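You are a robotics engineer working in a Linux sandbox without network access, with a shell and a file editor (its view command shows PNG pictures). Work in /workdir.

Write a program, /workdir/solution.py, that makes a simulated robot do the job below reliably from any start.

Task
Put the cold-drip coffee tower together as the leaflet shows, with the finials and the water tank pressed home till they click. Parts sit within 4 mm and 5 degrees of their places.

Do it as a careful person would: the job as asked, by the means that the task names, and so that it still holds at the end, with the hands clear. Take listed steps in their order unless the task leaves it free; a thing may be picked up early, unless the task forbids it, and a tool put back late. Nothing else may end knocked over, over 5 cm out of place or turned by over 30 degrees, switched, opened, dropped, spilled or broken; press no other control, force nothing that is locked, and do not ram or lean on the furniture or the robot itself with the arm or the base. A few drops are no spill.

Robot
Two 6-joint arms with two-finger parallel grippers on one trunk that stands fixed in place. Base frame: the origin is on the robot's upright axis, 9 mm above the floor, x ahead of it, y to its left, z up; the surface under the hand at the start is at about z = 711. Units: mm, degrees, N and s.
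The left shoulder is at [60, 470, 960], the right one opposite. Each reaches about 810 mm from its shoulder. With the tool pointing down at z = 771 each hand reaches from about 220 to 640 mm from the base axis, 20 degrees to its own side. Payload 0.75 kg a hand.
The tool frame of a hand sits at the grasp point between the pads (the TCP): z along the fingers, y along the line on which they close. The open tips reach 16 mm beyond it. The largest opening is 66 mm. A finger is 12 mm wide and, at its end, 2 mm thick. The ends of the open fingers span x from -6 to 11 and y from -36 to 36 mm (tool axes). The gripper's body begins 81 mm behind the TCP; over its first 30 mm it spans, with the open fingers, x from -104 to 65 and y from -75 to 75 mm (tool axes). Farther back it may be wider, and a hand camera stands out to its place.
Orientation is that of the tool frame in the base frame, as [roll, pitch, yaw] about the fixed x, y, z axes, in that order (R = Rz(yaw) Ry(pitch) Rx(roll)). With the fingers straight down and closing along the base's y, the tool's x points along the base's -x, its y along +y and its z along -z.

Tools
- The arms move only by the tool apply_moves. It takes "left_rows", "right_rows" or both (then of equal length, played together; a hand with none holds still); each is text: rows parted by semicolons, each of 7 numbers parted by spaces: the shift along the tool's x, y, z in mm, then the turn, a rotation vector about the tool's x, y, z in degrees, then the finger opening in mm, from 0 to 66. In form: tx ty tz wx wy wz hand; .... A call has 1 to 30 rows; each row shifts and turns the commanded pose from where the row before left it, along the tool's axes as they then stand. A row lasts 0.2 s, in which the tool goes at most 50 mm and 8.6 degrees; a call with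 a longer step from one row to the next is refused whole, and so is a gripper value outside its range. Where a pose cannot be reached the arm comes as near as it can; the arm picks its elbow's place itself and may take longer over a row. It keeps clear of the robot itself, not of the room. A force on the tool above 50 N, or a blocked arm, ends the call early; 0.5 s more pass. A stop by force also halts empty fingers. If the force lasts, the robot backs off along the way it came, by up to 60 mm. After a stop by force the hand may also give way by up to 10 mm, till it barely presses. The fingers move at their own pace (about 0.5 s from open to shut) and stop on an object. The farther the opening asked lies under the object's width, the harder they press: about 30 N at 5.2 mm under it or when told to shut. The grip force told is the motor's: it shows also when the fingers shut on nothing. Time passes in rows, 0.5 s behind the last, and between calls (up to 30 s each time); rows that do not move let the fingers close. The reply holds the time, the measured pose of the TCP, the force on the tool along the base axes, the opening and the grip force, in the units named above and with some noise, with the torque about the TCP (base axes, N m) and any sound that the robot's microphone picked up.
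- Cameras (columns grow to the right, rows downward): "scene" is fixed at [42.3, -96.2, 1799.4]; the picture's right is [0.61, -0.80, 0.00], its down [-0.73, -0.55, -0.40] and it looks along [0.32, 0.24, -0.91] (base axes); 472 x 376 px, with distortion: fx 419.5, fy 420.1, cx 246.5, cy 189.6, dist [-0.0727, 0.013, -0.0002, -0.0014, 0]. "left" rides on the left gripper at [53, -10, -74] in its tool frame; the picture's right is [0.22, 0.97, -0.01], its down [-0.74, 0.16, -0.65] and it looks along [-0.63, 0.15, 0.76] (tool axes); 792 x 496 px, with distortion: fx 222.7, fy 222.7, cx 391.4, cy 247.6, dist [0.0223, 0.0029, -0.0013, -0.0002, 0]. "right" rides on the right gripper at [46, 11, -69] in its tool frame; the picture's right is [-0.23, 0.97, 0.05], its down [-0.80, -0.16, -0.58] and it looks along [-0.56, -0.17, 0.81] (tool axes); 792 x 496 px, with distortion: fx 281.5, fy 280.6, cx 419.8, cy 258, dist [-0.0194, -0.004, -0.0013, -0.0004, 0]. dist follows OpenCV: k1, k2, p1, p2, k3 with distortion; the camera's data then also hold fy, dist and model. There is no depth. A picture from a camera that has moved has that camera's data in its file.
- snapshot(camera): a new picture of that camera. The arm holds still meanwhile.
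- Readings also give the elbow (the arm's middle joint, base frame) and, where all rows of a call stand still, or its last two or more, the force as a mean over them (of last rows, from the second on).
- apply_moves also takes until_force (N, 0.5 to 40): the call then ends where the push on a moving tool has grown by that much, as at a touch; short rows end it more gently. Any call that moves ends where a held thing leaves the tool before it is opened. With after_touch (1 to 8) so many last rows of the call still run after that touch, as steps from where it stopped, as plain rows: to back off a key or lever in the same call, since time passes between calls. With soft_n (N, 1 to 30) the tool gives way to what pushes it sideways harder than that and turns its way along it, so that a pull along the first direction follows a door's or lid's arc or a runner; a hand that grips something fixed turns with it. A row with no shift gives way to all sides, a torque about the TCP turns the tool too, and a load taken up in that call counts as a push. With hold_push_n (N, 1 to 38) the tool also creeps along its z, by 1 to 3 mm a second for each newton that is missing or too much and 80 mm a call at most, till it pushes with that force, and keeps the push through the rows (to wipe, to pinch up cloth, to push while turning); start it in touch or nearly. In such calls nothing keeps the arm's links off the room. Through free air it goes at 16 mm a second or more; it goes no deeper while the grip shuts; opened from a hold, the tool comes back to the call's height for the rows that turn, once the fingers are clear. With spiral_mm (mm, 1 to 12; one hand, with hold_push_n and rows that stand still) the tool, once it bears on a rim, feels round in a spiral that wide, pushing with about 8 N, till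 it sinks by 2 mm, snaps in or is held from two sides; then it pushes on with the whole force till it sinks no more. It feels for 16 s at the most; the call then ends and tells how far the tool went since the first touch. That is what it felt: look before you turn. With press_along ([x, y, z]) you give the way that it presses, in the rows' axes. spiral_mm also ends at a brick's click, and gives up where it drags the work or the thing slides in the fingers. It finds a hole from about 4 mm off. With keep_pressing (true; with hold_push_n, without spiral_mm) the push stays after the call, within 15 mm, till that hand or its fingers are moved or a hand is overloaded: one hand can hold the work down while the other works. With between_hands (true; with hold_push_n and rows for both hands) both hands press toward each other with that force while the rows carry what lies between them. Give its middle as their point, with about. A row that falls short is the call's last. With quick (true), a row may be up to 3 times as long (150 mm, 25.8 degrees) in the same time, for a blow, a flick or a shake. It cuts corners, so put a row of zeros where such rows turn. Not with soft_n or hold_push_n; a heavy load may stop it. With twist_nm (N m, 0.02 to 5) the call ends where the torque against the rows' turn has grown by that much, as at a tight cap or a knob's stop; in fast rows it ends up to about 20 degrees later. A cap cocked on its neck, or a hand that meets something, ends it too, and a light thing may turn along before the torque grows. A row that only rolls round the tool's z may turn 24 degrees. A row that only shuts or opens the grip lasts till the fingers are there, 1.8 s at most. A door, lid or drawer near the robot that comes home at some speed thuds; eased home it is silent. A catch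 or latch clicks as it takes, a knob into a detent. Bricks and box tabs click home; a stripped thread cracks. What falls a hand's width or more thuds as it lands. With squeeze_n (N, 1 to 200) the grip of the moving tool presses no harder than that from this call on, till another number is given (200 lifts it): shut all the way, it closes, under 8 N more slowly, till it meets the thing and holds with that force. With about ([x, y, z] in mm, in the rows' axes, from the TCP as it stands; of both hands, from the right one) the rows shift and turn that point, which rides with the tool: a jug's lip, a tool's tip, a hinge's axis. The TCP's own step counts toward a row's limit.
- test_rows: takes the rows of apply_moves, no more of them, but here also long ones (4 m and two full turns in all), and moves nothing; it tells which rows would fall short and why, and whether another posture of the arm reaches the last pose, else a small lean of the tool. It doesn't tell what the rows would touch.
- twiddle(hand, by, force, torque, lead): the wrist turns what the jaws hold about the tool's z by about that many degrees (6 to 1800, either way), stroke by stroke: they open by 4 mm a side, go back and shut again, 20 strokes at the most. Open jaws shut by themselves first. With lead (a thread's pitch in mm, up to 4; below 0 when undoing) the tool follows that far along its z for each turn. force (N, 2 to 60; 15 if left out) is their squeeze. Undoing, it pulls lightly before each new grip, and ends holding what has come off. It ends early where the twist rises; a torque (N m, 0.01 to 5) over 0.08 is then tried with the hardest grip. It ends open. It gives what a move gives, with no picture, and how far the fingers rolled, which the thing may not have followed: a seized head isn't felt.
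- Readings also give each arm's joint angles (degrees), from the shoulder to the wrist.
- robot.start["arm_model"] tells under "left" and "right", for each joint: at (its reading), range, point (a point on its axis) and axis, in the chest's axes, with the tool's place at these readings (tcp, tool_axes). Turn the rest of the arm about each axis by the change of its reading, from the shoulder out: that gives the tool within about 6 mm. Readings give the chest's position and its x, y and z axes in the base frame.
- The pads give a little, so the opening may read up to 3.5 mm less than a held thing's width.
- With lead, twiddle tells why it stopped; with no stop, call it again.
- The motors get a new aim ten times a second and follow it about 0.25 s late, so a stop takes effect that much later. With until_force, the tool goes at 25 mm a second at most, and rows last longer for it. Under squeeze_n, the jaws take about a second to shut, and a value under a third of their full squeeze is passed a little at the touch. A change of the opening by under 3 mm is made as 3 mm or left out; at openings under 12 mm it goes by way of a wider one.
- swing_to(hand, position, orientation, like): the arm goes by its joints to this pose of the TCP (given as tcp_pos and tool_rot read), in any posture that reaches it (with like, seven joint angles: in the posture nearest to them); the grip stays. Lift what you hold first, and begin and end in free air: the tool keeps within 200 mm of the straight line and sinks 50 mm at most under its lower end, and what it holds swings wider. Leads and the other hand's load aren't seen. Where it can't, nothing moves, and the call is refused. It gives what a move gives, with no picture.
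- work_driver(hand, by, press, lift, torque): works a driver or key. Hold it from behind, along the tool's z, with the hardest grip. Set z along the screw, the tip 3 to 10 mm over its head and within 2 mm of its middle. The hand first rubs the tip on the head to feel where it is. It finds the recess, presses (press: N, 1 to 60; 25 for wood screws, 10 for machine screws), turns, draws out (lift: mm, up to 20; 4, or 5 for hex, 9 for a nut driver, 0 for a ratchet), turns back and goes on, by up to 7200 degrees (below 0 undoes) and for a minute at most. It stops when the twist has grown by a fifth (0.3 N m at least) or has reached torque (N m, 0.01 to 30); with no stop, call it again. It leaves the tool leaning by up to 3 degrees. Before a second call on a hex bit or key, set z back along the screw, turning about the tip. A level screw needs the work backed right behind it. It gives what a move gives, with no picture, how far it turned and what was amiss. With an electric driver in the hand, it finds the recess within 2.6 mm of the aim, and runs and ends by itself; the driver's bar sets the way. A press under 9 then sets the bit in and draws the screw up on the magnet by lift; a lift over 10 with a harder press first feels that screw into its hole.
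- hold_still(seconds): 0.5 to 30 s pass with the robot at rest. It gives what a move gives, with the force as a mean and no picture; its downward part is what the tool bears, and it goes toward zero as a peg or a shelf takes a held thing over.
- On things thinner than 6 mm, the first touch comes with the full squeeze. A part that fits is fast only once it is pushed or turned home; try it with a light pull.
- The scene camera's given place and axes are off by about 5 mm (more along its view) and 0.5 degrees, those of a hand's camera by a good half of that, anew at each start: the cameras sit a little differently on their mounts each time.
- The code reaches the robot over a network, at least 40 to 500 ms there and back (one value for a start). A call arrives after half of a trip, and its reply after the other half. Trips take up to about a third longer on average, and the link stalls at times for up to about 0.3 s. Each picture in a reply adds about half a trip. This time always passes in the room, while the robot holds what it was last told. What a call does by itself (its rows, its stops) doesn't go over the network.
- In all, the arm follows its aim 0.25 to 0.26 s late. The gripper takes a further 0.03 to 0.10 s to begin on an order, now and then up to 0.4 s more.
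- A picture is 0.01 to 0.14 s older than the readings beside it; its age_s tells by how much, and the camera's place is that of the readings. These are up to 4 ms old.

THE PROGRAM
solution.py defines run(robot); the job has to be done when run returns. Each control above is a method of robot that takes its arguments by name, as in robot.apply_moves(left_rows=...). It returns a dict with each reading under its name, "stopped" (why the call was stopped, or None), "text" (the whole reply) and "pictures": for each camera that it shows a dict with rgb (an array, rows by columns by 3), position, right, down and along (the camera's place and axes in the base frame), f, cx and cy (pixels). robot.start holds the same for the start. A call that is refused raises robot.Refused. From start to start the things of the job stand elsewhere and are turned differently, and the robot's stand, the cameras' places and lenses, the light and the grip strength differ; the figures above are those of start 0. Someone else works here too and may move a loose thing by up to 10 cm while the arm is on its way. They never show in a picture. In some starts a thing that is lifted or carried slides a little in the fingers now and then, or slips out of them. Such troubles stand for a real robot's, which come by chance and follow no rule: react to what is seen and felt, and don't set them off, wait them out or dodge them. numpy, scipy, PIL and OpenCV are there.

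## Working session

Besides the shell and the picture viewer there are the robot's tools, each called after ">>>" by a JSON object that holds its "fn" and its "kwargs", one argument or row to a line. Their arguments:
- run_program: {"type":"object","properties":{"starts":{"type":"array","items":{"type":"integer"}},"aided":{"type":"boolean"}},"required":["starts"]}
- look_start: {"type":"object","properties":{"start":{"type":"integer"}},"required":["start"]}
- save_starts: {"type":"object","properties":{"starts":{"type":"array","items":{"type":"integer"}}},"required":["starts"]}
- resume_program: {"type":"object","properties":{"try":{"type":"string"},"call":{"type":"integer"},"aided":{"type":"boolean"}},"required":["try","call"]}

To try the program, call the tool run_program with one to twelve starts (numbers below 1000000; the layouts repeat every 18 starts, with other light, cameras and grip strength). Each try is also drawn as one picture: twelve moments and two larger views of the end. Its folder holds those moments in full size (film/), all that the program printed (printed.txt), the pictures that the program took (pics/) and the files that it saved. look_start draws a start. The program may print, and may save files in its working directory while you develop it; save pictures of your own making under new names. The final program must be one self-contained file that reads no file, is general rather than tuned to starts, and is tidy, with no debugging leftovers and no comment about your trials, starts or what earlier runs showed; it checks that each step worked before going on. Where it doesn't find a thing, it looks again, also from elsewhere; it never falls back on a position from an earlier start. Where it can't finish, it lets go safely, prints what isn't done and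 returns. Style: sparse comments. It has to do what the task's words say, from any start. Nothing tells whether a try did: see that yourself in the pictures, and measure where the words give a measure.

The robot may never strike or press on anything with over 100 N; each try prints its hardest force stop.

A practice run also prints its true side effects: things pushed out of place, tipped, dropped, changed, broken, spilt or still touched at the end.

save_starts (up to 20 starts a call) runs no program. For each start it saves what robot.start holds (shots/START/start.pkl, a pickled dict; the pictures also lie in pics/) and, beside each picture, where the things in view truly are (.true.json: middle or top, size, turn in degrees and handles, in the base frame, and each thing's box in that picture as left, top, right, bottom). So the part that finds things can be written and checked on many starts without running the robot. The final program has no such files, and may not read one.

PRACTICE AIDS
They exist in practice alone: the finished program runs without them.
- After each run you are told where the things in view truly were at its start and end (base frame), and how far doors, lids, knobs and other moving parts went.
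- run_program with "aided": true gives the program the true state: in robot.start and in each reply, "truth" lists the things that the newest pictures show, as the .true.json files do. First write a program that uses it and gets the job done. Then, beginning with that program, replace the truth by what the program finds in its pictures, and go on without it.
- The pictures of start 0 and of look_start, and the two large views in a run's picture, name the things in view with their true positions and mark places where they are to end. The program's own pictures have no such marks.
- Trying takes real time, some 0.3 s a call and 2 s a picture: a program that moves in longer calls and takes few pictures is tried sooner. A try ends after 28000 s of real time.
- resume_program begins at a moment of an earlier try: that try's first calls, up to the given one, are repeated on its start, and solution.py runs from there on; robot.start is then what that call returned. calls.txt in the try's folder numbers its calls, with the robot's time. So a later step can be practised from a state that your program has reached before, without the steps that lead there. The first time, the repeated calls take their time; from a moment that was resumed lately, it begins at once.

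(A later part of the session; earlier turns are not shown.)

View /workdir/runs/042_start151/film.png

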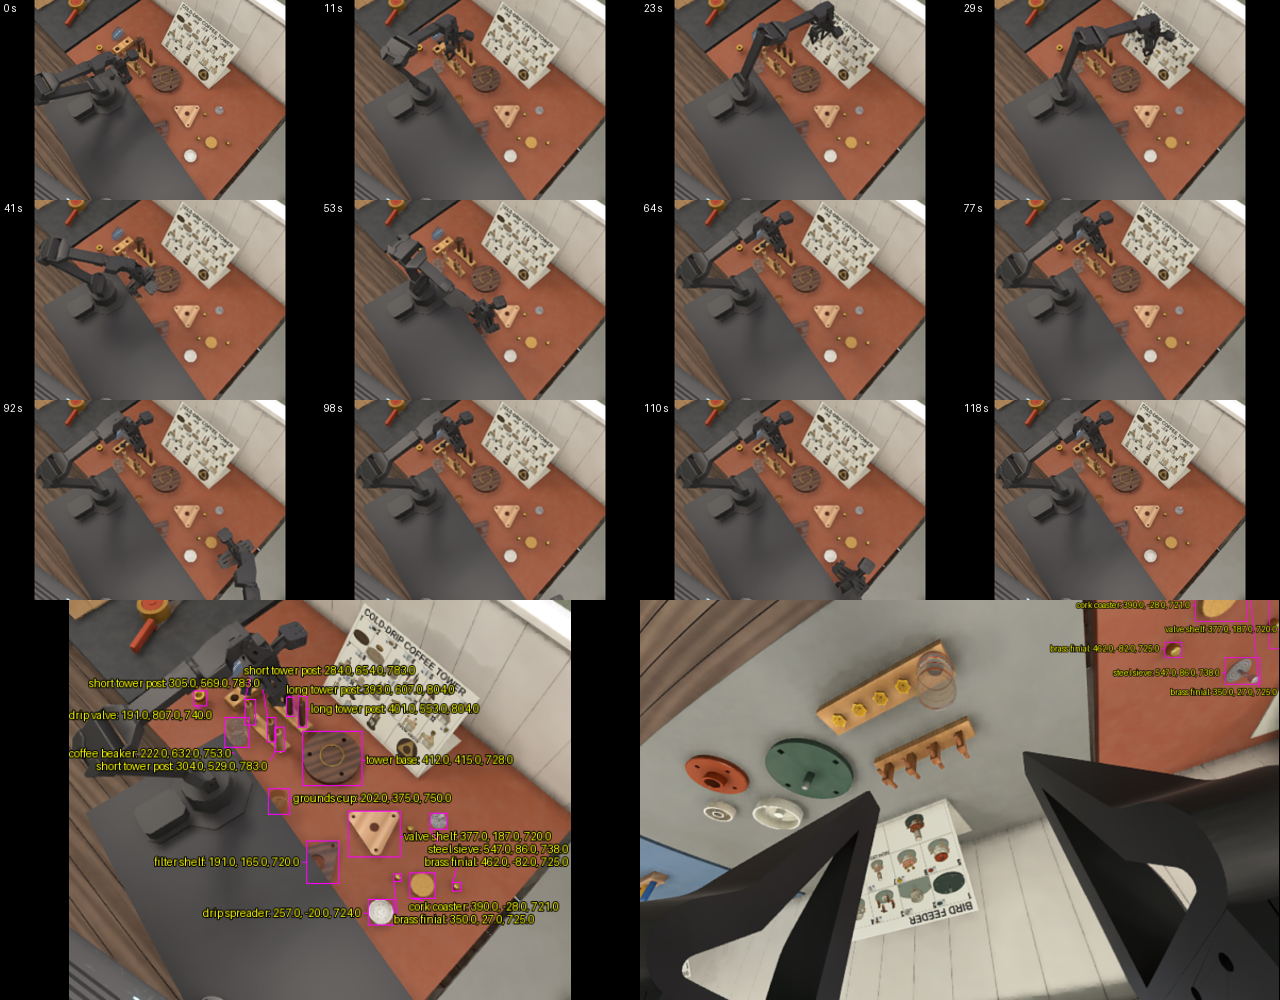

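View /workdir/runs/042_start142/film.png

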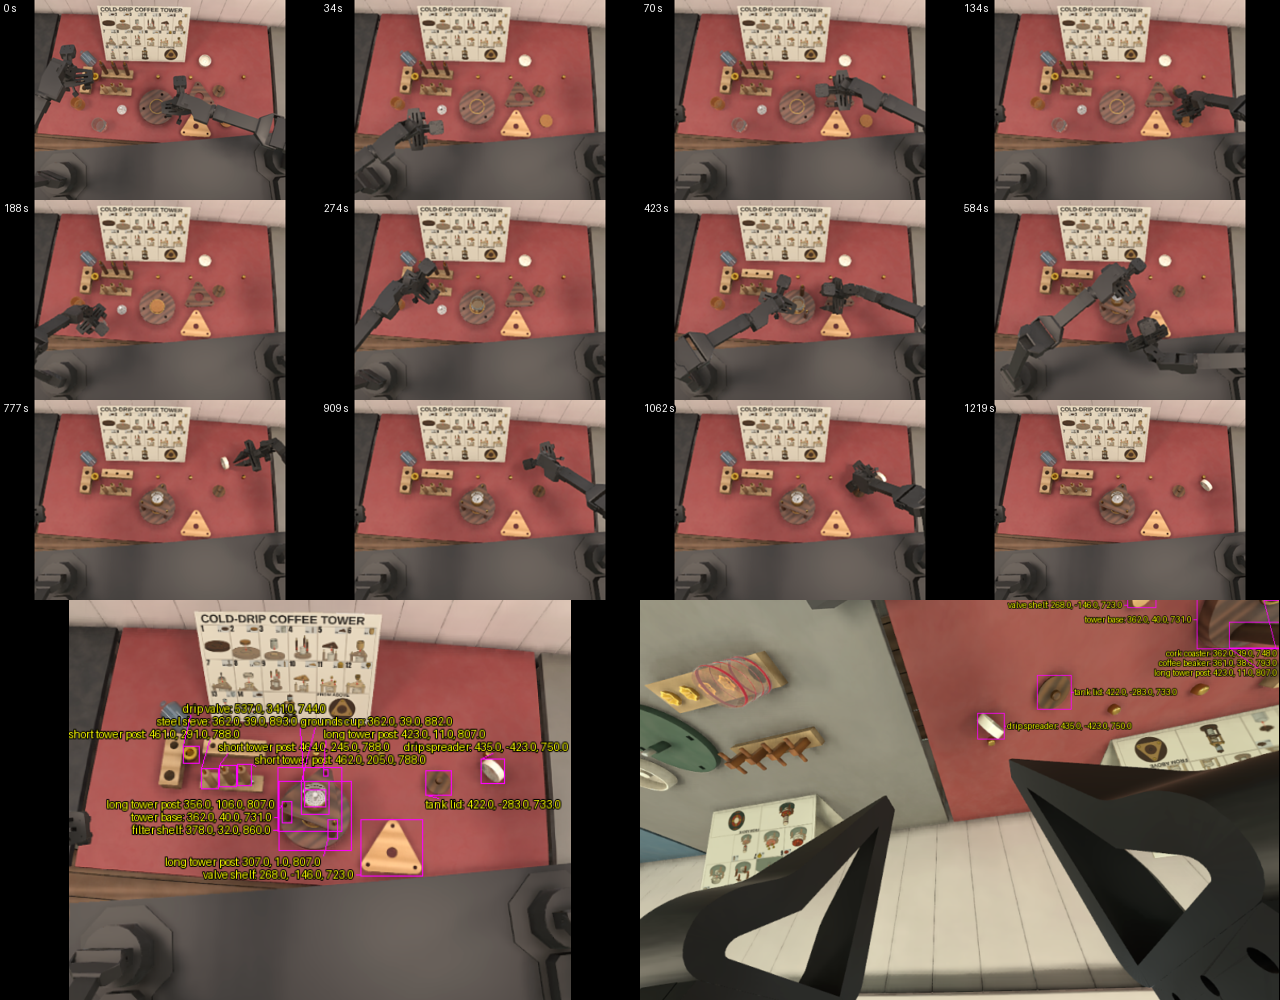

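```bash
cd /workdir; cat src/f_find.py
```

```text
# ---------------------------------------------------------------- finding things

COLOURS = {"coaster": (4.99, 0.29, 0.67), "beaker": (4.92, 0.16, 0.23), "long post": (4.15, 0.4, 0.61),
           "short post": (4.65, 0.33, 0.66), "filter shelf": (4.65, 0.23, 0.33), "valve shelf": (5.18, 0.19, 0.48),
           "cup": (4.6, 0.48, 0.76), "sieve": (5.13, 0.05, 0.1), "spreader": (5.35, 0.04, 0.12),
           "valve": (4.48, 0.37, 0.94), "lid": (4.51, 0.27, 0.37), "finial": (4.57, 0.37, 1.04), "tank": (4.95, -0.04, -0.06)}
BASE_COLOUR, ROOM_COLOUR = (4.74, 0.26, 0.37), (4.7, 0.09, 0.18)
USUAL_RESTS = {"long post": [(0, 84.5, 0)], "short post": [(0, 65, 0)], "tank": [(np.pi / 2, 28.5, 2 * np.pi)],
               "leaflet": [(-60 * DEG, 132, 0.8)]}
# What tells one end from the other where a part that lies on its side looks much alike both ways.
ENDS = {kind: SHAPES[kind].section(*heights) for kind, heights in
        {"tank": (-1, 26), "long post": (136, 154), "short post": (90, 111), "cup": (-1, 17)}.items()}
ORDER = (["coaster", "beaker"] + ["long post"] * 3 + ["filter shelf", "cup", "sieve", "spreader"] + ["short post"] * 3
         + ["valve shelf"] + ["finial"] * 3 + ["valve", "tank", "lid"])
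LOW = 40


def grid(xs, ys, step):
    x, y = np.meshgrid(np.arange(*xs, step), np.arange(*ys, step), indexing="ij")
    return np.dstack([x, y, np.zeros(x.shape)])


def evidence(view, shape, scale, rots, places, blur, every=1):
    """Edge support for many poses of a shape, and how much of each the view shows."""
    support, weight = np.zeros((2, len(places)))
    middle = places + rots @ shape.middle * scale
    sharp = view.focal[0] / norm(middle - view.eye)
    slack = shape.extent * sharp[:, None]
    inside = (np.abs(view.project(middle) - view.size / 2) < view.size / 2 + slack).all(1)
    near = np.flatnonzero(inside & (sharp > (0.45 if every > 2 and shape.extent < 150 else 0.33)))
    for i in np.array_split(near, len(near) // 1500 + 1):
        if len(i):
            points, tangents = shape.sketch(rots[i], places[i], view.eye, every)
            points, tangents = np.float32(points * scale + places[i, None]), np.float32(tangents)
            uv = view.project(points)
            seen = (view.shows(points, uv) & view.unclaimed(uv)) * np.minimum(1, sharp[i, None] / 0.9) ** 2
            support[i] = (view.support(uv, view.normals(points, tangents, uv), blur) * seen).mean(1)
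            weight[i] = seen.mean(1)
    return np.array([support, weight])


def calibrate(world, views, rng):
    """Finds the tower's base while the cameras still point degrees off, and learns the arms' errors from it."""
    cells = grid((240, 560), (-280, 330), 7) + world.table * UP
    places = cells.reshape(-1, 3)
    rots = np.broadcast_to(np.eye(3), (len(places), 3, 3))
    maps = []
    for view in views:
        scores = [evidence(view, SHAPES["base"], scale, rots, places, 5, 2) for scale in (0.92, 1.01, 1.1)]
        maps.append(maximum_filter(np.max([s / (w + 0.3) for s, w in scores], 0).reshape(cells.shape[:2]), 7).ravel())
    peak = gaussian_filter(np.square(maps).sum(0).reshape(cells.shape[:2]), 2).argmax()
    views = [views[i] for i in np.argsort([-m[peak] for m in maps])]
    base = world.add("base")
    world.put(base, frame(None, places[peak]), doubt(12, 0.1, 0.03, 5))
    prior, good = (world.mean, world.cov), []
    for view in views:
        world.search([view], [base], world.cov, rng)
        if not good:
            base.anchor = max((base.anchor @ frame(rot_z(a * DEG)) for a in range(0, 120, 3)),
                              key=lambda anchor: hole_support(world, base, anchor, [view]))
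        share, count = world.fit([view], [base])[base]
        if share > 0.4 and count > 100:
            good.append(view)
            world.commit()
        else:
            world.revert()
    base.anchor = max((base.anchor @ frame(rot_z(a * DEG)) for a in range(0, 120, 2)),
                      key=lambda anchor: hole_support(world, base, anchor, good))
    world.mean, world.cov = prior
    world.fit(good, [base])
    return good


def hole_support(world, base, anchor, views):
    pose = nudged(anchor, world.x[base.index])
    points, tangents, _ = joined(base.shape.curves[-3:])
    points, tangents = apply(pose, points * world.scale), tangents @ pose[:3, :3].T
    total = 0
    for view in views:
        world.aim(view)
        uv = view.project(points)
        total += view.support(uv, view.normals(points, tangents, uv), 1.5) @ view.shows(points, uv)
    return total


def tones(rgb):
    """Lightness and two hues, as logarithms."""
    return np.log(rgb.reshape(-1, 3) + 12.0) @ TONES.T / [1.74, 1, 1]


def tone(world, shape, pose, views):
    """The colour that the views show where a shape would be."""
    points = apply(pose, thinned(shape.middle + 0.85 * (shape.cloud - shape.middle), 60) * world.scale)
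    found = [np.zeros((1, 3))]
    for view in views:
        if norm(pose[:3, 3] - view.eye) < 2.5 * view.focal[0]:
            uv = view.project(points)
            found.append(tones(sample(view.rgb, uv)[view.shows(points, uv) & view.unclaimed(uv)]) - world.casts[view.side])
    return np.median(np.vstack(found), 0)


def balance(world, base, views):
    """Learns each camera's brightness and colour cast from its whole pictures and from the base."""
    for side in HANDS:
        own = [view for view in views if view.side == side]
        room = np.median([np.median(tones(view.rgb[::8, ::8]), 0) for view in own], 0) - ROOM_COLOUR
        near = tone(world, base.shape, world.pose(base), own) - BASE_COLOUR
        world.casts[side] = (room + near) / 2 if norm(near - room) < 1 else room


def rate(world, shape, rots, places, views, blur, every=1):
    support, weight = sum((evidence(view, shape, world.scale, rots, places, blur, every) for view in views),
                          np.zeros((2, len(places))))
    return support / (weight + 0.4)


def likeness(world, kind, pose, views):
    def score(shape, colour):
        edges = rate(world, shape, pose[None, :3, :3], pose[None, :3, 3], views, 1.5)[0]
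        if not colour:
            return edges
        off = (tone(world, shape, pose, views) - colour) / [0.2, 0.09, 0.1 + 0.15 * colour[2]]
        return edges * (0.3 + 0.7 * np.exp(-(off @ off) / 12))

    whole, middle = score(world.shape(kind), COLOURS.get(kind)), apply(pose, world.shape(kind).middle)
    if kind in ENDS and abs(pose[2, 2]) < 0.7:
        whole = 0.6 * whole + 0.45 * score(ENDS[kind], ENDS[kind].clear and COLOURS[kind])
    return whole * max(0.5, 0.8 ** sum(name == kind and norm(place - middle) < 30 for name, place in world.doubted))


def relief(world, ceiling):
    """A function for the height of the table beneath points, with whatever lies on it up to a ceiling."""
    points = np.vstack([world.cloud(thing) for thing in world.things])
    points = points[points[:, 2] < world.table + ceiling]
    heights = np.full((400, 800), world.table, np.float32)

    def cells(p):
        return (p[..., 0] / 3).astype(int).clip(0, 399), (p[..., 1] / 3 + 400).astype(int).clip(0, 799)

    np.maximum.at(heights, cells(points), points[:, 2])
    heights = cv2.morphologyEx(heights, cv2.MORPH_CLOSE, np.ones((3, 3), np.uint8))
    return lambda p: heights[cells(p)]


def open_cells(world, views, points, shape):
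    """Those of a grid of points that no known thing fills and round which the views show unclaimed edges."""
    total, weight = np.zeros((2,) + points.shape[:2])
    for view in views:
        uv = view.project(points)
        seen = view.shows(points, uv) * np.minimum(1, view.focal[0] / norm(points - view.eye)) ** 2
        total += sample(view.busy(), uv / 4) * seen
        weight += seen
    busy = gaussian_filter(total / (weight + 0.3), 0.6 * shape.extent / (points[0, 1, 1] - points[0, 0, 1])).ravel()
    points = points.reshape(-1, 3)
    for thing in world.things:
        if not thing.hand:
            busy[thing.shape.distance(unapply(world.pose(thing), points) / world.scale) < 0] = 0
    return points[busy >= min(0.13, busy.max())]


class Resting:
    """Poses of a shape that rests one way, as rows of x, y, heading, rise and two tilts."""

    def __init__(self, world, shape, rest):
        self.world, self.shape = world, shape
        self.lean, self.height, self.period = rest

    def poses(self, rows):
        rots = Rotation.from_euler("xyz", rows[:, [4, 5, 2]]).as_matrix() @ rot_y(self.lean)
        return rots, rows[:, [0, 1, 3]] + (self.height * UP - rots @ self.shape.middle) * self.world.scale + self.world.table * UP

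    def scatter(self, middles):
        turns = max(1, int(self.period * self.shape.extent / 12))
        headings = self.period * (np.arange(turns) / turns - 0.5)
        return np.pad(np.c_[np.tile(middles[:, :2], (turns, 1)), headings.repeat(len(middles))], ((0, 0), (0, 3)))

    def prop(self, rows, ground):
        """Raises the poses that cut into something, and tilts them till they lie lowest."""
        def rise(rows):
            rots, places = self.poses(rows)
            points = thinned(self.shape.cloud, 41) * self.world.scale @ rots.transpose(0, 2, 1) + places[:, None]
            return (ground(points) - points[..., 2]).max(1)

        rises = rise(rows)
        rows = rows[rises >= min(4, rises.max())]
        for step in np.radians([20, 10, 5, 2.5]):
            tilts = np.pad(list(itertools.product((0, -step, step), repeat=2)), ((0, 0), (4, 0)))
            rows = rows + tilts[np.argmin([rise(rows + tilt) + 2 * norm(tilt) for tilt in tilts], 0)]
        rows[:, 3] += rise(rows)
        return rows

    def distinct(self, rows, score, apart, most):
        rows, kept = rows[np.argsort(-score)], []
        while len(rows) and len(kept) < most:
            kept.append(rows[0])
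            rows = rows[norm((rows - rows[0])[:, :3] * [1, 1, max(self.shape.extent / 2, 15)]) > apart]
        return np.array(kept)


def candidates(world, kind, rest, views, region, rng, propped=False):
    """The best poses for a kind of thing that rests a given way in a region: on the table, or on what lies there."""
    shape = world.shape(kind)
    way, ground = Resting(world, shape, rest), relief(world, LOW if propped else 0)
    step, count = 12 if shape.extent > 150 else 8 if way.period else 5, 20 if shape.extent < 20 else 7
    cells = grid(*region, step)
    cells[..., 2] = ground(cells) + way.height * world.scale
    rows = way.scatter(open_cells(world, views, cells, shape))
    if propped:
        rows = np.vstack([way.prop(part, ground) for part in np.array_split(rows, len(rows) // 5000 + 1)])
    rows = rows[np.argsort(-rate(world, shape, *way.poses(rows), views, 5 if way.period else 3, 4))[:1500]]
    rows = way.distinct(rows, rate(world, shape, *way.poses(rows), views, 3), 9, 4 * count)
    freedom = np.r_[1, 1, bool(way.period) / shape.extent, 0.7 * propped, [propped / shape.extent] * 2]
    for blur, scatter in [(3, 2.5)] * (1 + 2 * propped) + [(1.5, 1.2), (1.5, 0.6)]:
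        tries = rows[:, None] + np.vstack([np.zeros(6), rng.normal(size=(23, 6)) * scatter * freedom])
        score = rate(world, shape, *way.poses(tries.reshape(-1, 6)), views, blur).reshape(tries.shape[:2])
        rows = tries[np.arange(len(tries)), score.argmax(1)]
    inside = (rows[:, :2] == rows[:, :2].clip(*np.transpose(region))).all(1)
    return [frame(*pose) for pose in zip(*way.poses(way.distinct(rows, score.max(1) * inside, 12, count)))]


def ways_to_rest(world, kind, any_way):
    """Pairs of a rest and whether something props the thing up; the usual one first."""
    own = world.shape(kind).rests()
    ways = [(rest, False) for rest in dict.fromkeys(USUAL_RESTS.get(kind, []) + own)] + [(rest, True) for rest in own]
    return ways if any_way and kind in SHAPES else ways[:1]


def claim(world, thing, views, bare=0):
    """Marks the pixels that a thing explains; of a broad one, up to a radius of bare, only the edges."""
    pose, shape, points = world.pose(thing), thing.shape, world.cloud(thing)
    for view in views:
        world.aim(view)
        ahead = unapply(view.pose, points)[:, 2] > 20
        if 60 < shape.radius < bare:
            eye = unapply(pose, view.eye) / world.scale
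            edges, tangents, _ = shape.edges(eye)
            strokes = np.stack([edges - 1.3 * tangents, edges + 1.3 * tangents], 1)[~shape.hides(edges, eye)]
            strokes = apply(pose, strokes * world.scale)
            strokes = view.project(strokes)[unapply(view.pose, strokes[:, 0])[:, 2] > 20]
            cv2.polylines(view.claimed, list(strokes.round().astype(np.int32)), False, 1, 5)
        elif ahead.sum() > 2:
            hull = cv2.convexHull(view.project(points[ahead]).round().astype(np.int32))
            cv2.fillConvexPoly(view.claimed, hull, 1)
            cv2.polylines(view.claimed, [hull], True, 1, 4)


def claim_all(world, views, bare):
    for view in views:
        view.claimed[:] = 0
    for thing in world.things:
        claim(world, thing, views, bare)


def identify(world, kinds, views, region, rng, least, any_way=False):
    """Yields (kind, pose) for as many of these kinds as it finds, the likeliest first. The caller claims each."""
    kinds, pool = list(kinds), []
    claim_all(world, views, 150 * any_way)
    for kind in dict.fromkeys(kinds):
        for rest, propped in ways_to_rest(world, kind, any_way):
            pool += [(likeness(world, kind, pose, views) - 0.06 * propped, kind, pose)
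                     for pose in candidates(world, kind, rest, views, region, rng, propped)]
    while pool:
        pool.sort(key=lambda entry: entry[0])
        score, kind, pose = pool.pop()
        if kind in kinds and score > least and not overlaps(world, kind, pose):
            now = likeness(world, kind, pose, views)
            if now < score - 0.02:
                pool.append((now, kind, pose))
            else:
                kinds.remove(kind)
                yield kind, pose


def rivals(world, thing, views, rng):
    """The other poses in which a thing may lie at about its place."""
    region = world.cloud(thing).mean(0)[:2, None] + np.array([-1, 1]) * (10 + thing.shape.extent / 2)
    world.things.remove(thing)
    claim_all(world, views, np.inf)
    poses = [pose for rest, propped in ways_to_rest(world, thing.kind, True)
             for pose in candidates(world, thing.kind, rest, views, region, rng, propped)[:5 if rest[2] else 2]
             if not overlaps(world, thing.kind, pose)]
    world.things.append(thing)
    return poses


def overlaps(world, kind, pose):
    """Whether a thing in this pose would cut into another or lie behind the leaflet."""
    points = apply(pose, thinned(world.shape(kind).cloud, 80) * world.scale)
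    for thing in world.things:
        local = unapply(world.pose(thing), points) / world.scale
        free = np.maximum(thing.shape.outside(local), local[:, 2]) if thing.kind == "leaflet" else thing.shape.distance(local)
        if np.mean(free < -3) > 0.12:
            return True
    return False


def lies_flat(world, thing, pose):
    lean, height = arccos(pose[2, 2]), (pose[2, 3] - world.table) / world.scale + pose[2, :3] @ thing.shape.middle
    return any(abs(lean - rest[0]) < 2.5 * DEG and abs(height - rest[1]) < 1.5 for rest in thing.shape.rests())


def resting_doubt(world, thing, pose):
    if not lies_flat(world, thing, pose) or thing.kind == "valve":
        return doubt(3, 1.5, 2.5, 4)
    return doubt(3, 0.3, 0.3, 3) if pose[2, 2] > 0.99 else doubt(3, 0.5, 1, 4)


def settle(world, thing, pose):
    """Notes a thing as resting at about this pose."""
    world.put(thing, pose, resting_doubt(world, thing, pose))
    thing.lean = arccos(pose[2, 2])
```

```bash
cd /workdir; sed -n 1,420p src/h_job.py
```

```text
# ---------------------------------------------------------------- looking and moving

# Hand poses that together see the whole mat, for the right arm: (bearing, distance, tilt, roll, swerve).
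SURVEY = [(0, 280, -15, 0, 0), (-20, 220, -15, -50, 0), (-20, 340, -15, -80, 0), (-20, 460, -15, -80, 0),
          (0, 460, -15, -80, 0), (15, 470, 0, 0, 0), (50, 460, 15, -40, 0), (40, 220, 15, -40, 0), (50, 280, 15, -40, 0),
          (60, 400, -15, 40, 0), (62, 400, 35, 20, -25), (44, 410, 35, 60, 25)]

# Stages of a search: how far off to look, how far off to expect the thing, how far inside the mat, least likeness.
SEARCHES = [(1, 150, (20, 40), 0.26), (110, 150, (-20, 20), 0.26), (190, 300, (20, 40), 0.22),
            (190, 300, (20, 40), 0.18), (190, 300, (-10, 40), 0.18)]
SWEEPS = [(1500, 1500, (20, 40), 0.16)] * 3 + [(1500, 1500, (0, 0), 0.1)] * 3

# How much of a part's outline usually matches edges, and the share of that which counts as seen.
USUAL_MATCH = defaultdict(lambda: 0.6, coaster=0.5, beaker=0.38, cup=0.4, finial=0.42, valve=0.45, tank=0.27)
LEAST_MATCH = defaultdict(lambda: 0.5, beaker=0.37, tank=0.45, lid=0.4)


def log(*a):
    pass


def shown(pose, goal):
    return (gap(goal, pose) / [1, 1, 1, DEG, DEG, DEG]).round(1)


class Lost(Exception):
    """Raised with a thing that is not where it should be."""


def spread_over(world):
    """Places on the table between the things that lie on it."""
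    cells = grid((215, 800), (-800, 800), 15).reshape(-1, 3)
    middles = [world.middle(thing)[:2] for thing in world.things]
    return cells[Delaunay(middles).find_simplex(cells[:, :2]) >= 0]


class Rig:
    """The two arms with their cameras, and what they know of the table."""

    def __init__(self, robot):
        self.robot = robot
        self.arms = {side: Arm(robot, side) for side in HANDS}
        self.world = World(self.arms)
        self.rng = np.random.default_rng(0)
        self.base = self.region = self.mat = None
        self.sweeps = 0

    def tower(self):
        return [thing for thing in self.world.things if thing.built]

    def missing(self):
        return list((Counter(ORDER + list(FIXTURES)) - Counter(thing.kind for thing in self.world.things)).elements())

    def held(self, side):
        return next((thing for thing in self.world.things if thing.hand == side), None)

    def load(self, side):
        thing = self.held(side)
        return thing and (thing.shape, self.world.local(thing))

    def look(self, side):
        reply = self.robot.snapshot(camera=side)
        self.arms[side].listen(reply)
        return self.world.view(side, reply["pictures"][side])

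    def survey(self):
        views = []
        for arm in self.arms.values():
            arm.swing(HOME)
        for side, arm in self.arms.items():
            sign = DEG if side == "right" else -DEG
            for angle, distance, tilt, roll, swerve in SURVEY:
                at = SHOULDER[side] + rot_z(sign * angle)[:, 0] * distance - 5 * UP
                arm.swing(joints(side, frame(tool_rot(sign * (angle + swerve), tilt * DEG, sign * roll), at)))
                arm.rest()
                views.append(self.look(side))
            arm.swing(HOME)
        self.take_in(views)

    def take_in(self, views):
        world = self.world
        if len(calibrate(world, views, self.rng)) < 2:
            raise Trouble("the base is not in sight")
        self.base = world.things[0]
        self.base.built = True
        for view in views:
            world.aim(view)
        balance(world, self.base, views)
        y = world.pose(self.base)[1, 3]
        self.region = (170, 800), (y - 610, y + 610)
        self.take_stock([kind for kind in ORDER if kind != "tank"], views, self.region, 0.3, False)
        world.fit(views, world.things)
        self.take_stock(["leaflet"], views, ((520, 800), (y - 250, y + 250)), 0.25, False)
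        self.take_stock([kind for kind in self.missing() if kind in FIXTURES], views, self.region, 0.25, False)
        for least, any_way in ((0.25, False), (0.25, True), (0.2, True)):
            self.take_stock(self.missing(), views, self.region, least, any_way)
        world.fit(views, [thing for thing in world.things if thing.kind in SHAPES])
        world.commit()
        self.mat = spread_over(world)
        for rack, post in itertools.product(world.all("short rack"), world.all("short post")):
            peg = apply(inverse(world.pose(rack)) @ world.pose(post), PEG.cloud * world.scale) / world.scale
            rack.shape.cloud = np.vstack([rack.shape.cloud, peg[rack.shape.outside(peg) < 0]])
        log("missing", self.missing(), "scale", world.scale, "table", world.table)

    def take_stock(self, kinds, views, region, least, any_way):
        world, found = self.world, []
        for kind, pose in identify(world, kinds, views, region, self.rng, least, any_way):
            found.append(world.add(kind))
            settle(world, found[-1], pose)
            claim(world, found[-1], views)
        return found

    def match(self, views, group, others, cov):
        """Fits a group of things from where they should be, and from where a search puts them if that is much better."""
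        world = self.world

        def fit():
            for view in views:
                view.slack = np.zeros(6)
            found = world.fit(views, group + others)
            shares, counts = np.array([found[thing] for thing in group]).T
            return shares / [USUAL_MATCH[thing.kind] for thing in group] @ counts / max(counts.sum(), 20)

        start = world.x
        quality, kept = fit(), (world.x, world.posterior)
        if quality < 0.85:
            world.x = start
            world.search(views, group, cov, self.rng)
            searched = fit()
            log("    searched %.2f %.2f" % (quality, searched))
            if searched > quality + 0.1:
                return searched
            world.x, world.posterior = kept
        return quality

    def observe(self, views, thing, tower=()):
        """Refines the belief from new pictures, if they show the thing about where it should be."""
        world, tower = self.world, [part for part in tower if part is not thing]
        standing = self.match(views, tower, [], world.cov) if tower else 1
        if standing < LEAST_MATCH["base"]:
            log("  obs tower %.2f BAD" % standing)
            world.revert()
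            raise Lost(self.base)
        quality = self.match(views, [thing], tower, world.posterior if tower else world.cov)
        log("  obs %s %.2f tower %.2f" % (thing.kind, quality, standing), "BAD" * bool(quality < LEAST_MATCH[thing.kind]))
        if quality < LEAST_MATCH[thing.kind]:
            world.revert()
            return False
        world.commit()
        return True

    def strays(self, views):
        """The things that these views should show clearly, and don't."""
        things = [thing for thing in self.world.things
                  if not (thing.hand or thing.vouched or thing.built and thing is not self.base)]
        found = self.world.support(views, things, 3)
        log("   near", *["%s %.2f/%d" % (t.kind, s / c, c) for t, s, c in zip(things, *found) if c > 20 and s < 0.3 * c])
        return [thing for thing, support, count in zip(things, *found)
                if count > 15 + thing.shape.extent / 2 and support < 0.14 * count]

    def confirm(self, thing, side):
        """Checks that a loose part and its neighbours still lie where they were, and measures the part afresh."""
        world, views = self.world, [self.look(side)]
        world.loosen(thing.index, resting_doubt(world, thing, world.pose(thing)) * 0.8)
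        for stray in self.strays(views) if self.observe(views, thing) else [thing]:
            raise Lost(stray)

    def looks_at(self, target, steep):
        views = []
        for side in HANDS:
            if norm((target - SHOULDER[side])[:2]) < 800 and self.watch(side, target, steep=steep):
                self.arms[side].rest()
                views.append(self.look(side))
        return views

    def searches(self, track):
        """Looks along a track, then farther and farther off. Yields the views, their region and the least likeness."""
        views, track = [], np.reshape(track, (-1, 3))[:, :2].clip(*np.transpose(self.region))
        spots = np.vstack([thinned(track, int(norm(track[-1] - track[0]) / 150) + 1), [PLATE_EDGE, track[0, 1]],
                           grid((220, 760), np.add(self.region[1], 110), 170).reshape(-1, 3)[:, :2]])
        off, done = cKDTree(track).query(spots)[0], -1
        for near, reach, rim, least in SEARCHES + SWEEPS * (self.sweeps < 12):
            self.sweeps += near > 1000
            for spot in spots[(off > done) & (off <= near)]:
                views += self.looks_at(np.r_[spot, self.world.table], 60)
            box, done = np.c_[track.min(0) - reach, track.max(0) + reach], near
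            yield views, box.clip(*np.add(self.region, np.outer(rim, [1, -1])).T[..., None]), least

    def examine(self, thing, views):
        """Settles from close views which way a thing lies, and tells whether it is there at all."""
        world, usual = self.world, USUAL_MATCH[thing.kind]

        def fit(pose):
            world.revert()
            settle(world, thing, pose)
            share, count = world.fit(views, [thing])[thing]
            odds = (1 if lies_flat(world, thing, pose) else 0.85) * (0.75 if thing.shape.clear and pose[2, 2] < -0.9 else 1)
            return (share - usual / 3) * count * odds, share / usual, count

        poses = [world.pose(thing)] + rivals(world, thing, views, self.rng)
        fits = [fit(pose) for pose in poses]
        log("  examined", thing.kind, *["%d:%.0f/%.2f" % (arccos(p[2, 2]) / DEG, *f[:2]) for f, p in sorted(zip(fits, poses), key=lambda e: -e[0][0])[:8]])
        _, quality, count = fit(poses[fits.index(max(fits))])
        if quality > min(0.55, LEAST_MATCH[thing.kind] + 0.1) and count > 20:
            world.commit()
            return True
        world.revert()
        return False

    def seek(self, kind, track):
        """Finds a thing that is missing, and with it any others that prove to have moved."""
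        world = self.world
        for views, region, least in self.searches(track):
            strays = [thing for thing in self.strays(views) if not thing.built]
            world.things = [thing for thing in world.things if thing not in strays]
            found = self.take_stock([kind] + [thing.kind for thing in strays], views, region, least, True)
            for thing in found + strays:
                thing.vouched = True
                if thing in found and thing.kind in SHAPES:
                    close = [view for steep in (60, 30) for view in self.looks_at(world.middle(thing), steep)]
                    views += close
                    if not self.examine(thing, close or views):
                        world.doubted.append((thing.kind, world.middle(thing)))
                        world.things.remove(thing)
                elif thing in strays and thing.kind != kind and thing.kind in self.missing():
                    world.things.append(thing)
                log("  stray" if thing in strays else "  found" if thing in world.things else "  false", thing.kind, world.middle(thing) - world.table * UP, world.pose(thing)[:3, 2])
            if any(thing in found for thing in world.all(kind)):
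                return True
            if kind in FIXTURES:
                break
        return False

    def seek_tower(self):
        world, tower = self.world, self.tower()
        for views, region, least in self.searches(world.pose(self.base)[:3, 3]):
            rest = world.things = [thing for thing in world.things if not thing.built]
            found = self.take_stock(["base"], views, region, least, False)
            world.things = tower + [thing for thing in rest if thing not in found]
            if found:
                old, fits = world.pose(self.base), []
                for angle in np.radians(np.arange(-60, 60, 3)):
                    pose = frame(rot_z(angle) @ old[:3, :3], np.r_[world.pose(found[0])[:2, 3], old[2, 3]])
                    world.carry(tower, pose @ np.linalg.inv(world.pose(self.base)))
                    fits.append((world.support(views, tower, 1.5)[0].sum(), angle, pose))
                world.carry(tower, max(fits)[2] @ np.linalg.inv(world.pose(self.base)))
                world.jolt(tower, doubt(3, 0.1, 0.02, 3))
                log("  found tower", world.pose(self.base)[:3, 3], max(fits)[1] / DEG)
                if self.match(views, tower, [], world.cov) > LEAST_MATCH["base"]:
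                    world.commit()
                    self.base.vouched = True
                    return
                world.revert()
        raise Trouble("the tower is nowhere in sight")

    def travel(self, side, goal):
        """Swings an arm to a posture, round whatever is in the way."""
        arm, world, barred = self.arms[side], self.world, []
        room = Room(world, side, other_arm=[self.arms[other(side)].q])
        while np.abs(goal - arm.q).max() > 4 * DEG:
            if len(barred) > 3:
                raise Trouble("the %s arm is blocked" % side)
            world.loosen(ARM_STATES[side][:9], [0.06 * DEG] * 6 + [0.5] * 3)
            for q in room.route(arm.q, goal, arm.width, self.load(side), barred, self.rng):
                arm.swing(q)
                if self.held(side):
                    self.feel(self.held(side))
                if np.abs(q - arm.q).max() > 4 * DEG:
                    log("  swing STOP", arm.stopped, (q - arm.q) / DEG)
                    barred.append(q)
                    break

    def hover(self, side, station):
        self.travel(other(side), HOME)
        self.travel(side, self.world.joints(side, station.above, station.q))

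    def feel(self, thing):
        """Checks by the grip's width that a part is between the fingers."""
        if not max(SHUT, thing.grasp.width - 5.5) < self.arms[thing.grasp.side].width < thing.grasp.width + 4.5:
            log("  WIDTH", self.arms[thing.grasp.side].width)
            raise Lost(thing)
        thing.felt_at = self.world.middle(thing)

    def watch(self, side, target, planned=(), steep=30):
        q = viewpoint(self.world, side, target, [self.arms[other(side)].q, *planned], steep, self.load(side))
        if q is not None:
            with contextlib.suppress(Trouble):
                self.travel(side, q)
                return True
        return False

    def glide(self, side, goal, step):
        """Takes the tool to a pose, easing out; on a way down it is over the goal before it arrives."""
        arm, world = self.arms[side], self.world
        start, path = world.tool(side), [arm.q]
        move = gap(start, goal)
        count = int(norm(move * [1, 1, 1, 150, 150, 150]) / step * 1.4) + 1
        haste = np.array([1.4, 1.4, 1, 1.4, 1.4, 1.4])
        for share in np.sin(np.arange(1, count + 1) / count * np.pi / 2) ** 1.3:
            path.append(world.joints(side, nudged(start, move * np.minimum(1, share * haste)), path[-1]))
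        arm.follow(path[1:], keep=0.9)
        log("    glide", shown(world.tool(side), goal), arm.force, arm.stopped or "")

    def inch(self, side, wanted, way, stride, firm=False):
        """Steps along a way, correcting what is off it, till the wanted shift is made or something resists."""
        arm, pushes, owed = self.arms[side], [1.0], 0.0
        while wanted() @ way > 0.7 and len(pushes) < 40:
            ahead = wanted() @ way
            step, off = min(ahead + 0.3, np.clip(ahead / 2, 2.2, stride)), wanted() - ahead * way
            # On a level way the hand rises off whatever it comes to bear on.
            if abs(way[2]) < 0.5 and arm.force[2] > 10:
                off[2] = 1.3
            arm.shift(step * way + off * max(0, 1 - 0.7 * firm / (norm(off) + 1e-6)))
            owed = 0.7 * max(owed, 0) + step - ahead + wanted() @ way
            rise = -arm.force @ way - np.median(pushes)
            pushes.append(-arm.force @ way)
            log("      inch", wanted().round(1), "step %.1f owed %.1f" % (step, owed), arm.force, arm.stopped or "")
            if arm.stopped or owed > 4 + firm or (rise > 3 + 3 * firm and owed > 0.8 and len(pushes) > 2):
                return False
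        return True


# ---------------------------------------------------------------- the job

# Where each part goes: (what carries it, height of its foot on that, how deep it slides in or on).
SEATS = {"coaster": ("base", 21.8, 3), "beaker": ("coaster", 12, 0), "long post": ("base", 6.8, 15.3),
         "filter shelf": ("base", 127.7, 32.5), "cup": ("filter shelf", -8, 18), "sieve": ("cup", 22, 44),
         "spreader": ("cup", 60.3, 6), "short post": ("long post", 131.2, 22), "valve shelf": ("base", 226.4, 22),
         "finial": ("short post", 98, 12), "valve": ("valve shelf", -16, 26), "tank": ("valve", 33.5, 14),
         "lid": ("tank", 82, 5)}
CLICKS = ("finial", "tank")
TOLERANCES = {"beaker": 2.3, "finial": 5, "tank": 5}
ATTEMPTS, PECKS, HARDEST_PUSH = 14, 8, 38

Seat = namedtuple("Seat", "host offset depth")


def facing(thing, pose, like):
    """The one of a part's equivalent poses that is turned most like another."""
    rot = pose[:3, :3].T @ like[:3, :3]
    angle = np.arctan2(rot[1, 0] - rot[0, 1], rot[0, 0] + rot[1, 1])
    return pose @ frame(rot_z(angle if thing.kind in GRIPS else angle - wrap(angle, 2 * np.pi / 3)))


class Builder(Rig):
    def seat_pose(self, seat):
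        if not seat.host:
            return seat.offset
        spin = rot_z(bearing(self.world.pose(self.base)[:3, 0]))
        return frame(spin, apply(self.world.pose(seat.host), seat.offset * self.world.scale))

    def offset(self, thing, seat):
        pose = self.world.pose(thing)
        return gap(facing(thing, self.seat_pose(seat), pose), pose)

    def sits(self, thing, seat, within):
        off = self.offset(thing, seat)
        return max(norm(off[:2]), off[2], norm(off[3:]) / (1.4 * DEG)) < within

    def choose(self, kind):
        """The loose part of a kind that is nearest to the base, and the free seat farthest from its side."""
        world = self.world
        host, height, depth = SEATS[kind]
        offsets = CORNERS if kind == "long post" else [np.zeros(3)]
        seats = [Seat(thing, offset + height * UP, depth * world.scale) for thing in world.all(host) for offset in offsets]
        seats = [seat for seat in seats
                 if all(norm(self.offset(thing, seat)[:2]) > 20 for thing in world.all(kind) if thing.built)]
        thing = min((thing for thing in world.all(kind) if not thing.built),
                    key=lambda thing: (not thing.hand, world.pose(thing)[2, 2] < 0.9,
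                                       norm(gap(world.pose(thing), world.pose(self.base))[:2])))
        shoulder = SHOULDER[thing.hand or HANDS[bool(world.pose(thing)[1, 3] < 0)]]
        return thing, max(seats, key=lambda seat: norm(self.seat_pose(seat)[:3, 3] - shoulder))

    def search_hand(self, thing, views):
        """A held part's likeliest pose in the hand, however far it has slid or turned between the fingers."""
        world, tips = self.world, frame(None, 10 * UP)
        tool, best = world.tool(thing.hand), [world.local(thing)]
        for blur, shift, tilt in ((5, 14, 0.3), (3, 4, 0.08), (1.5, 1.2, 0.025)):
            poses = np.array([tool @ tips @ frame(rot_y(tilt * t), [shift * x, 0, shift * z]) @ inverse(tips) @ local
                              for local, (x, z, t) in zip(itertools.cycle(best), self.rng.normal(size=(4000, 3)))])
            best = inverse(tool) @ poses[np.argsort(-rate(world, thing.shape, poses[:, :3, :3], poses[:, :3, 3], views, blur))[:30]]
        return best[0]

    def follow_slide(self, thing, views):
        """A part that has slid along its own sides still half fits where it was. Takes a far better pose if there is one."""
        world, kept = self.world, (thing.anchor, self.world.mean.copy(), self.world.cov.copy())
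        before, count = world.fit(views, [thing])[thing]
        world.revert()
        if before < 0.9 * USUAL_MATCH[thing.kind] and count > 100:
            was = world.middle(thing)
            world.put(thing, self.search_hand(thing, views), doubt(1.5, 1.5, 2, 2), hand=thing.hand)
            share, seen = world.fit(views, [thing])[thing]
            if share > 1.2 * before and seen > 0.85 * count and norm(world.middle(thing) - was) > 3:
                log("  SLID", thing.kind, world.middle(thing) - was, "%.2f %.2f" % (before, share))
                world.commit()
            else:
                thing.anchor, world.mean, world.cov = kept
                world.revert()

    def sight(self, thing, eyes, slide, tower=()):
        """Measures how a part sits in the hand, allowing for it to have slid and turned between the fingertips."""
        self.feel(thing)
        views = [self.look(eye) for eye in eyes]
        for shift, tilt in ((slide, 2.5 * slide), (4, 10), (4, 20)):
            self.world.jolt([thing], np.r_[shift, slide / 3, shift, np.radians([tilt / 3, tilt, tilt / 3])], 10 * UP)
            if self.observe(views, thing, tower):
                self.follow_slide(thing, views)
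                log("  in hand", shown(self.world.local(thing), inverse(thing.grasp.pose)))
                return
        raise Lost(thing)

    def pick(self, thing, grasp, station):
        world, side, arm = self.world, grasp.side, self.arms[grasp.side]

        def tool():
            return facing(thing, world.pose(thing), station.pose @ inverse(station.grip)) @ station.grip

        def wanted():
```

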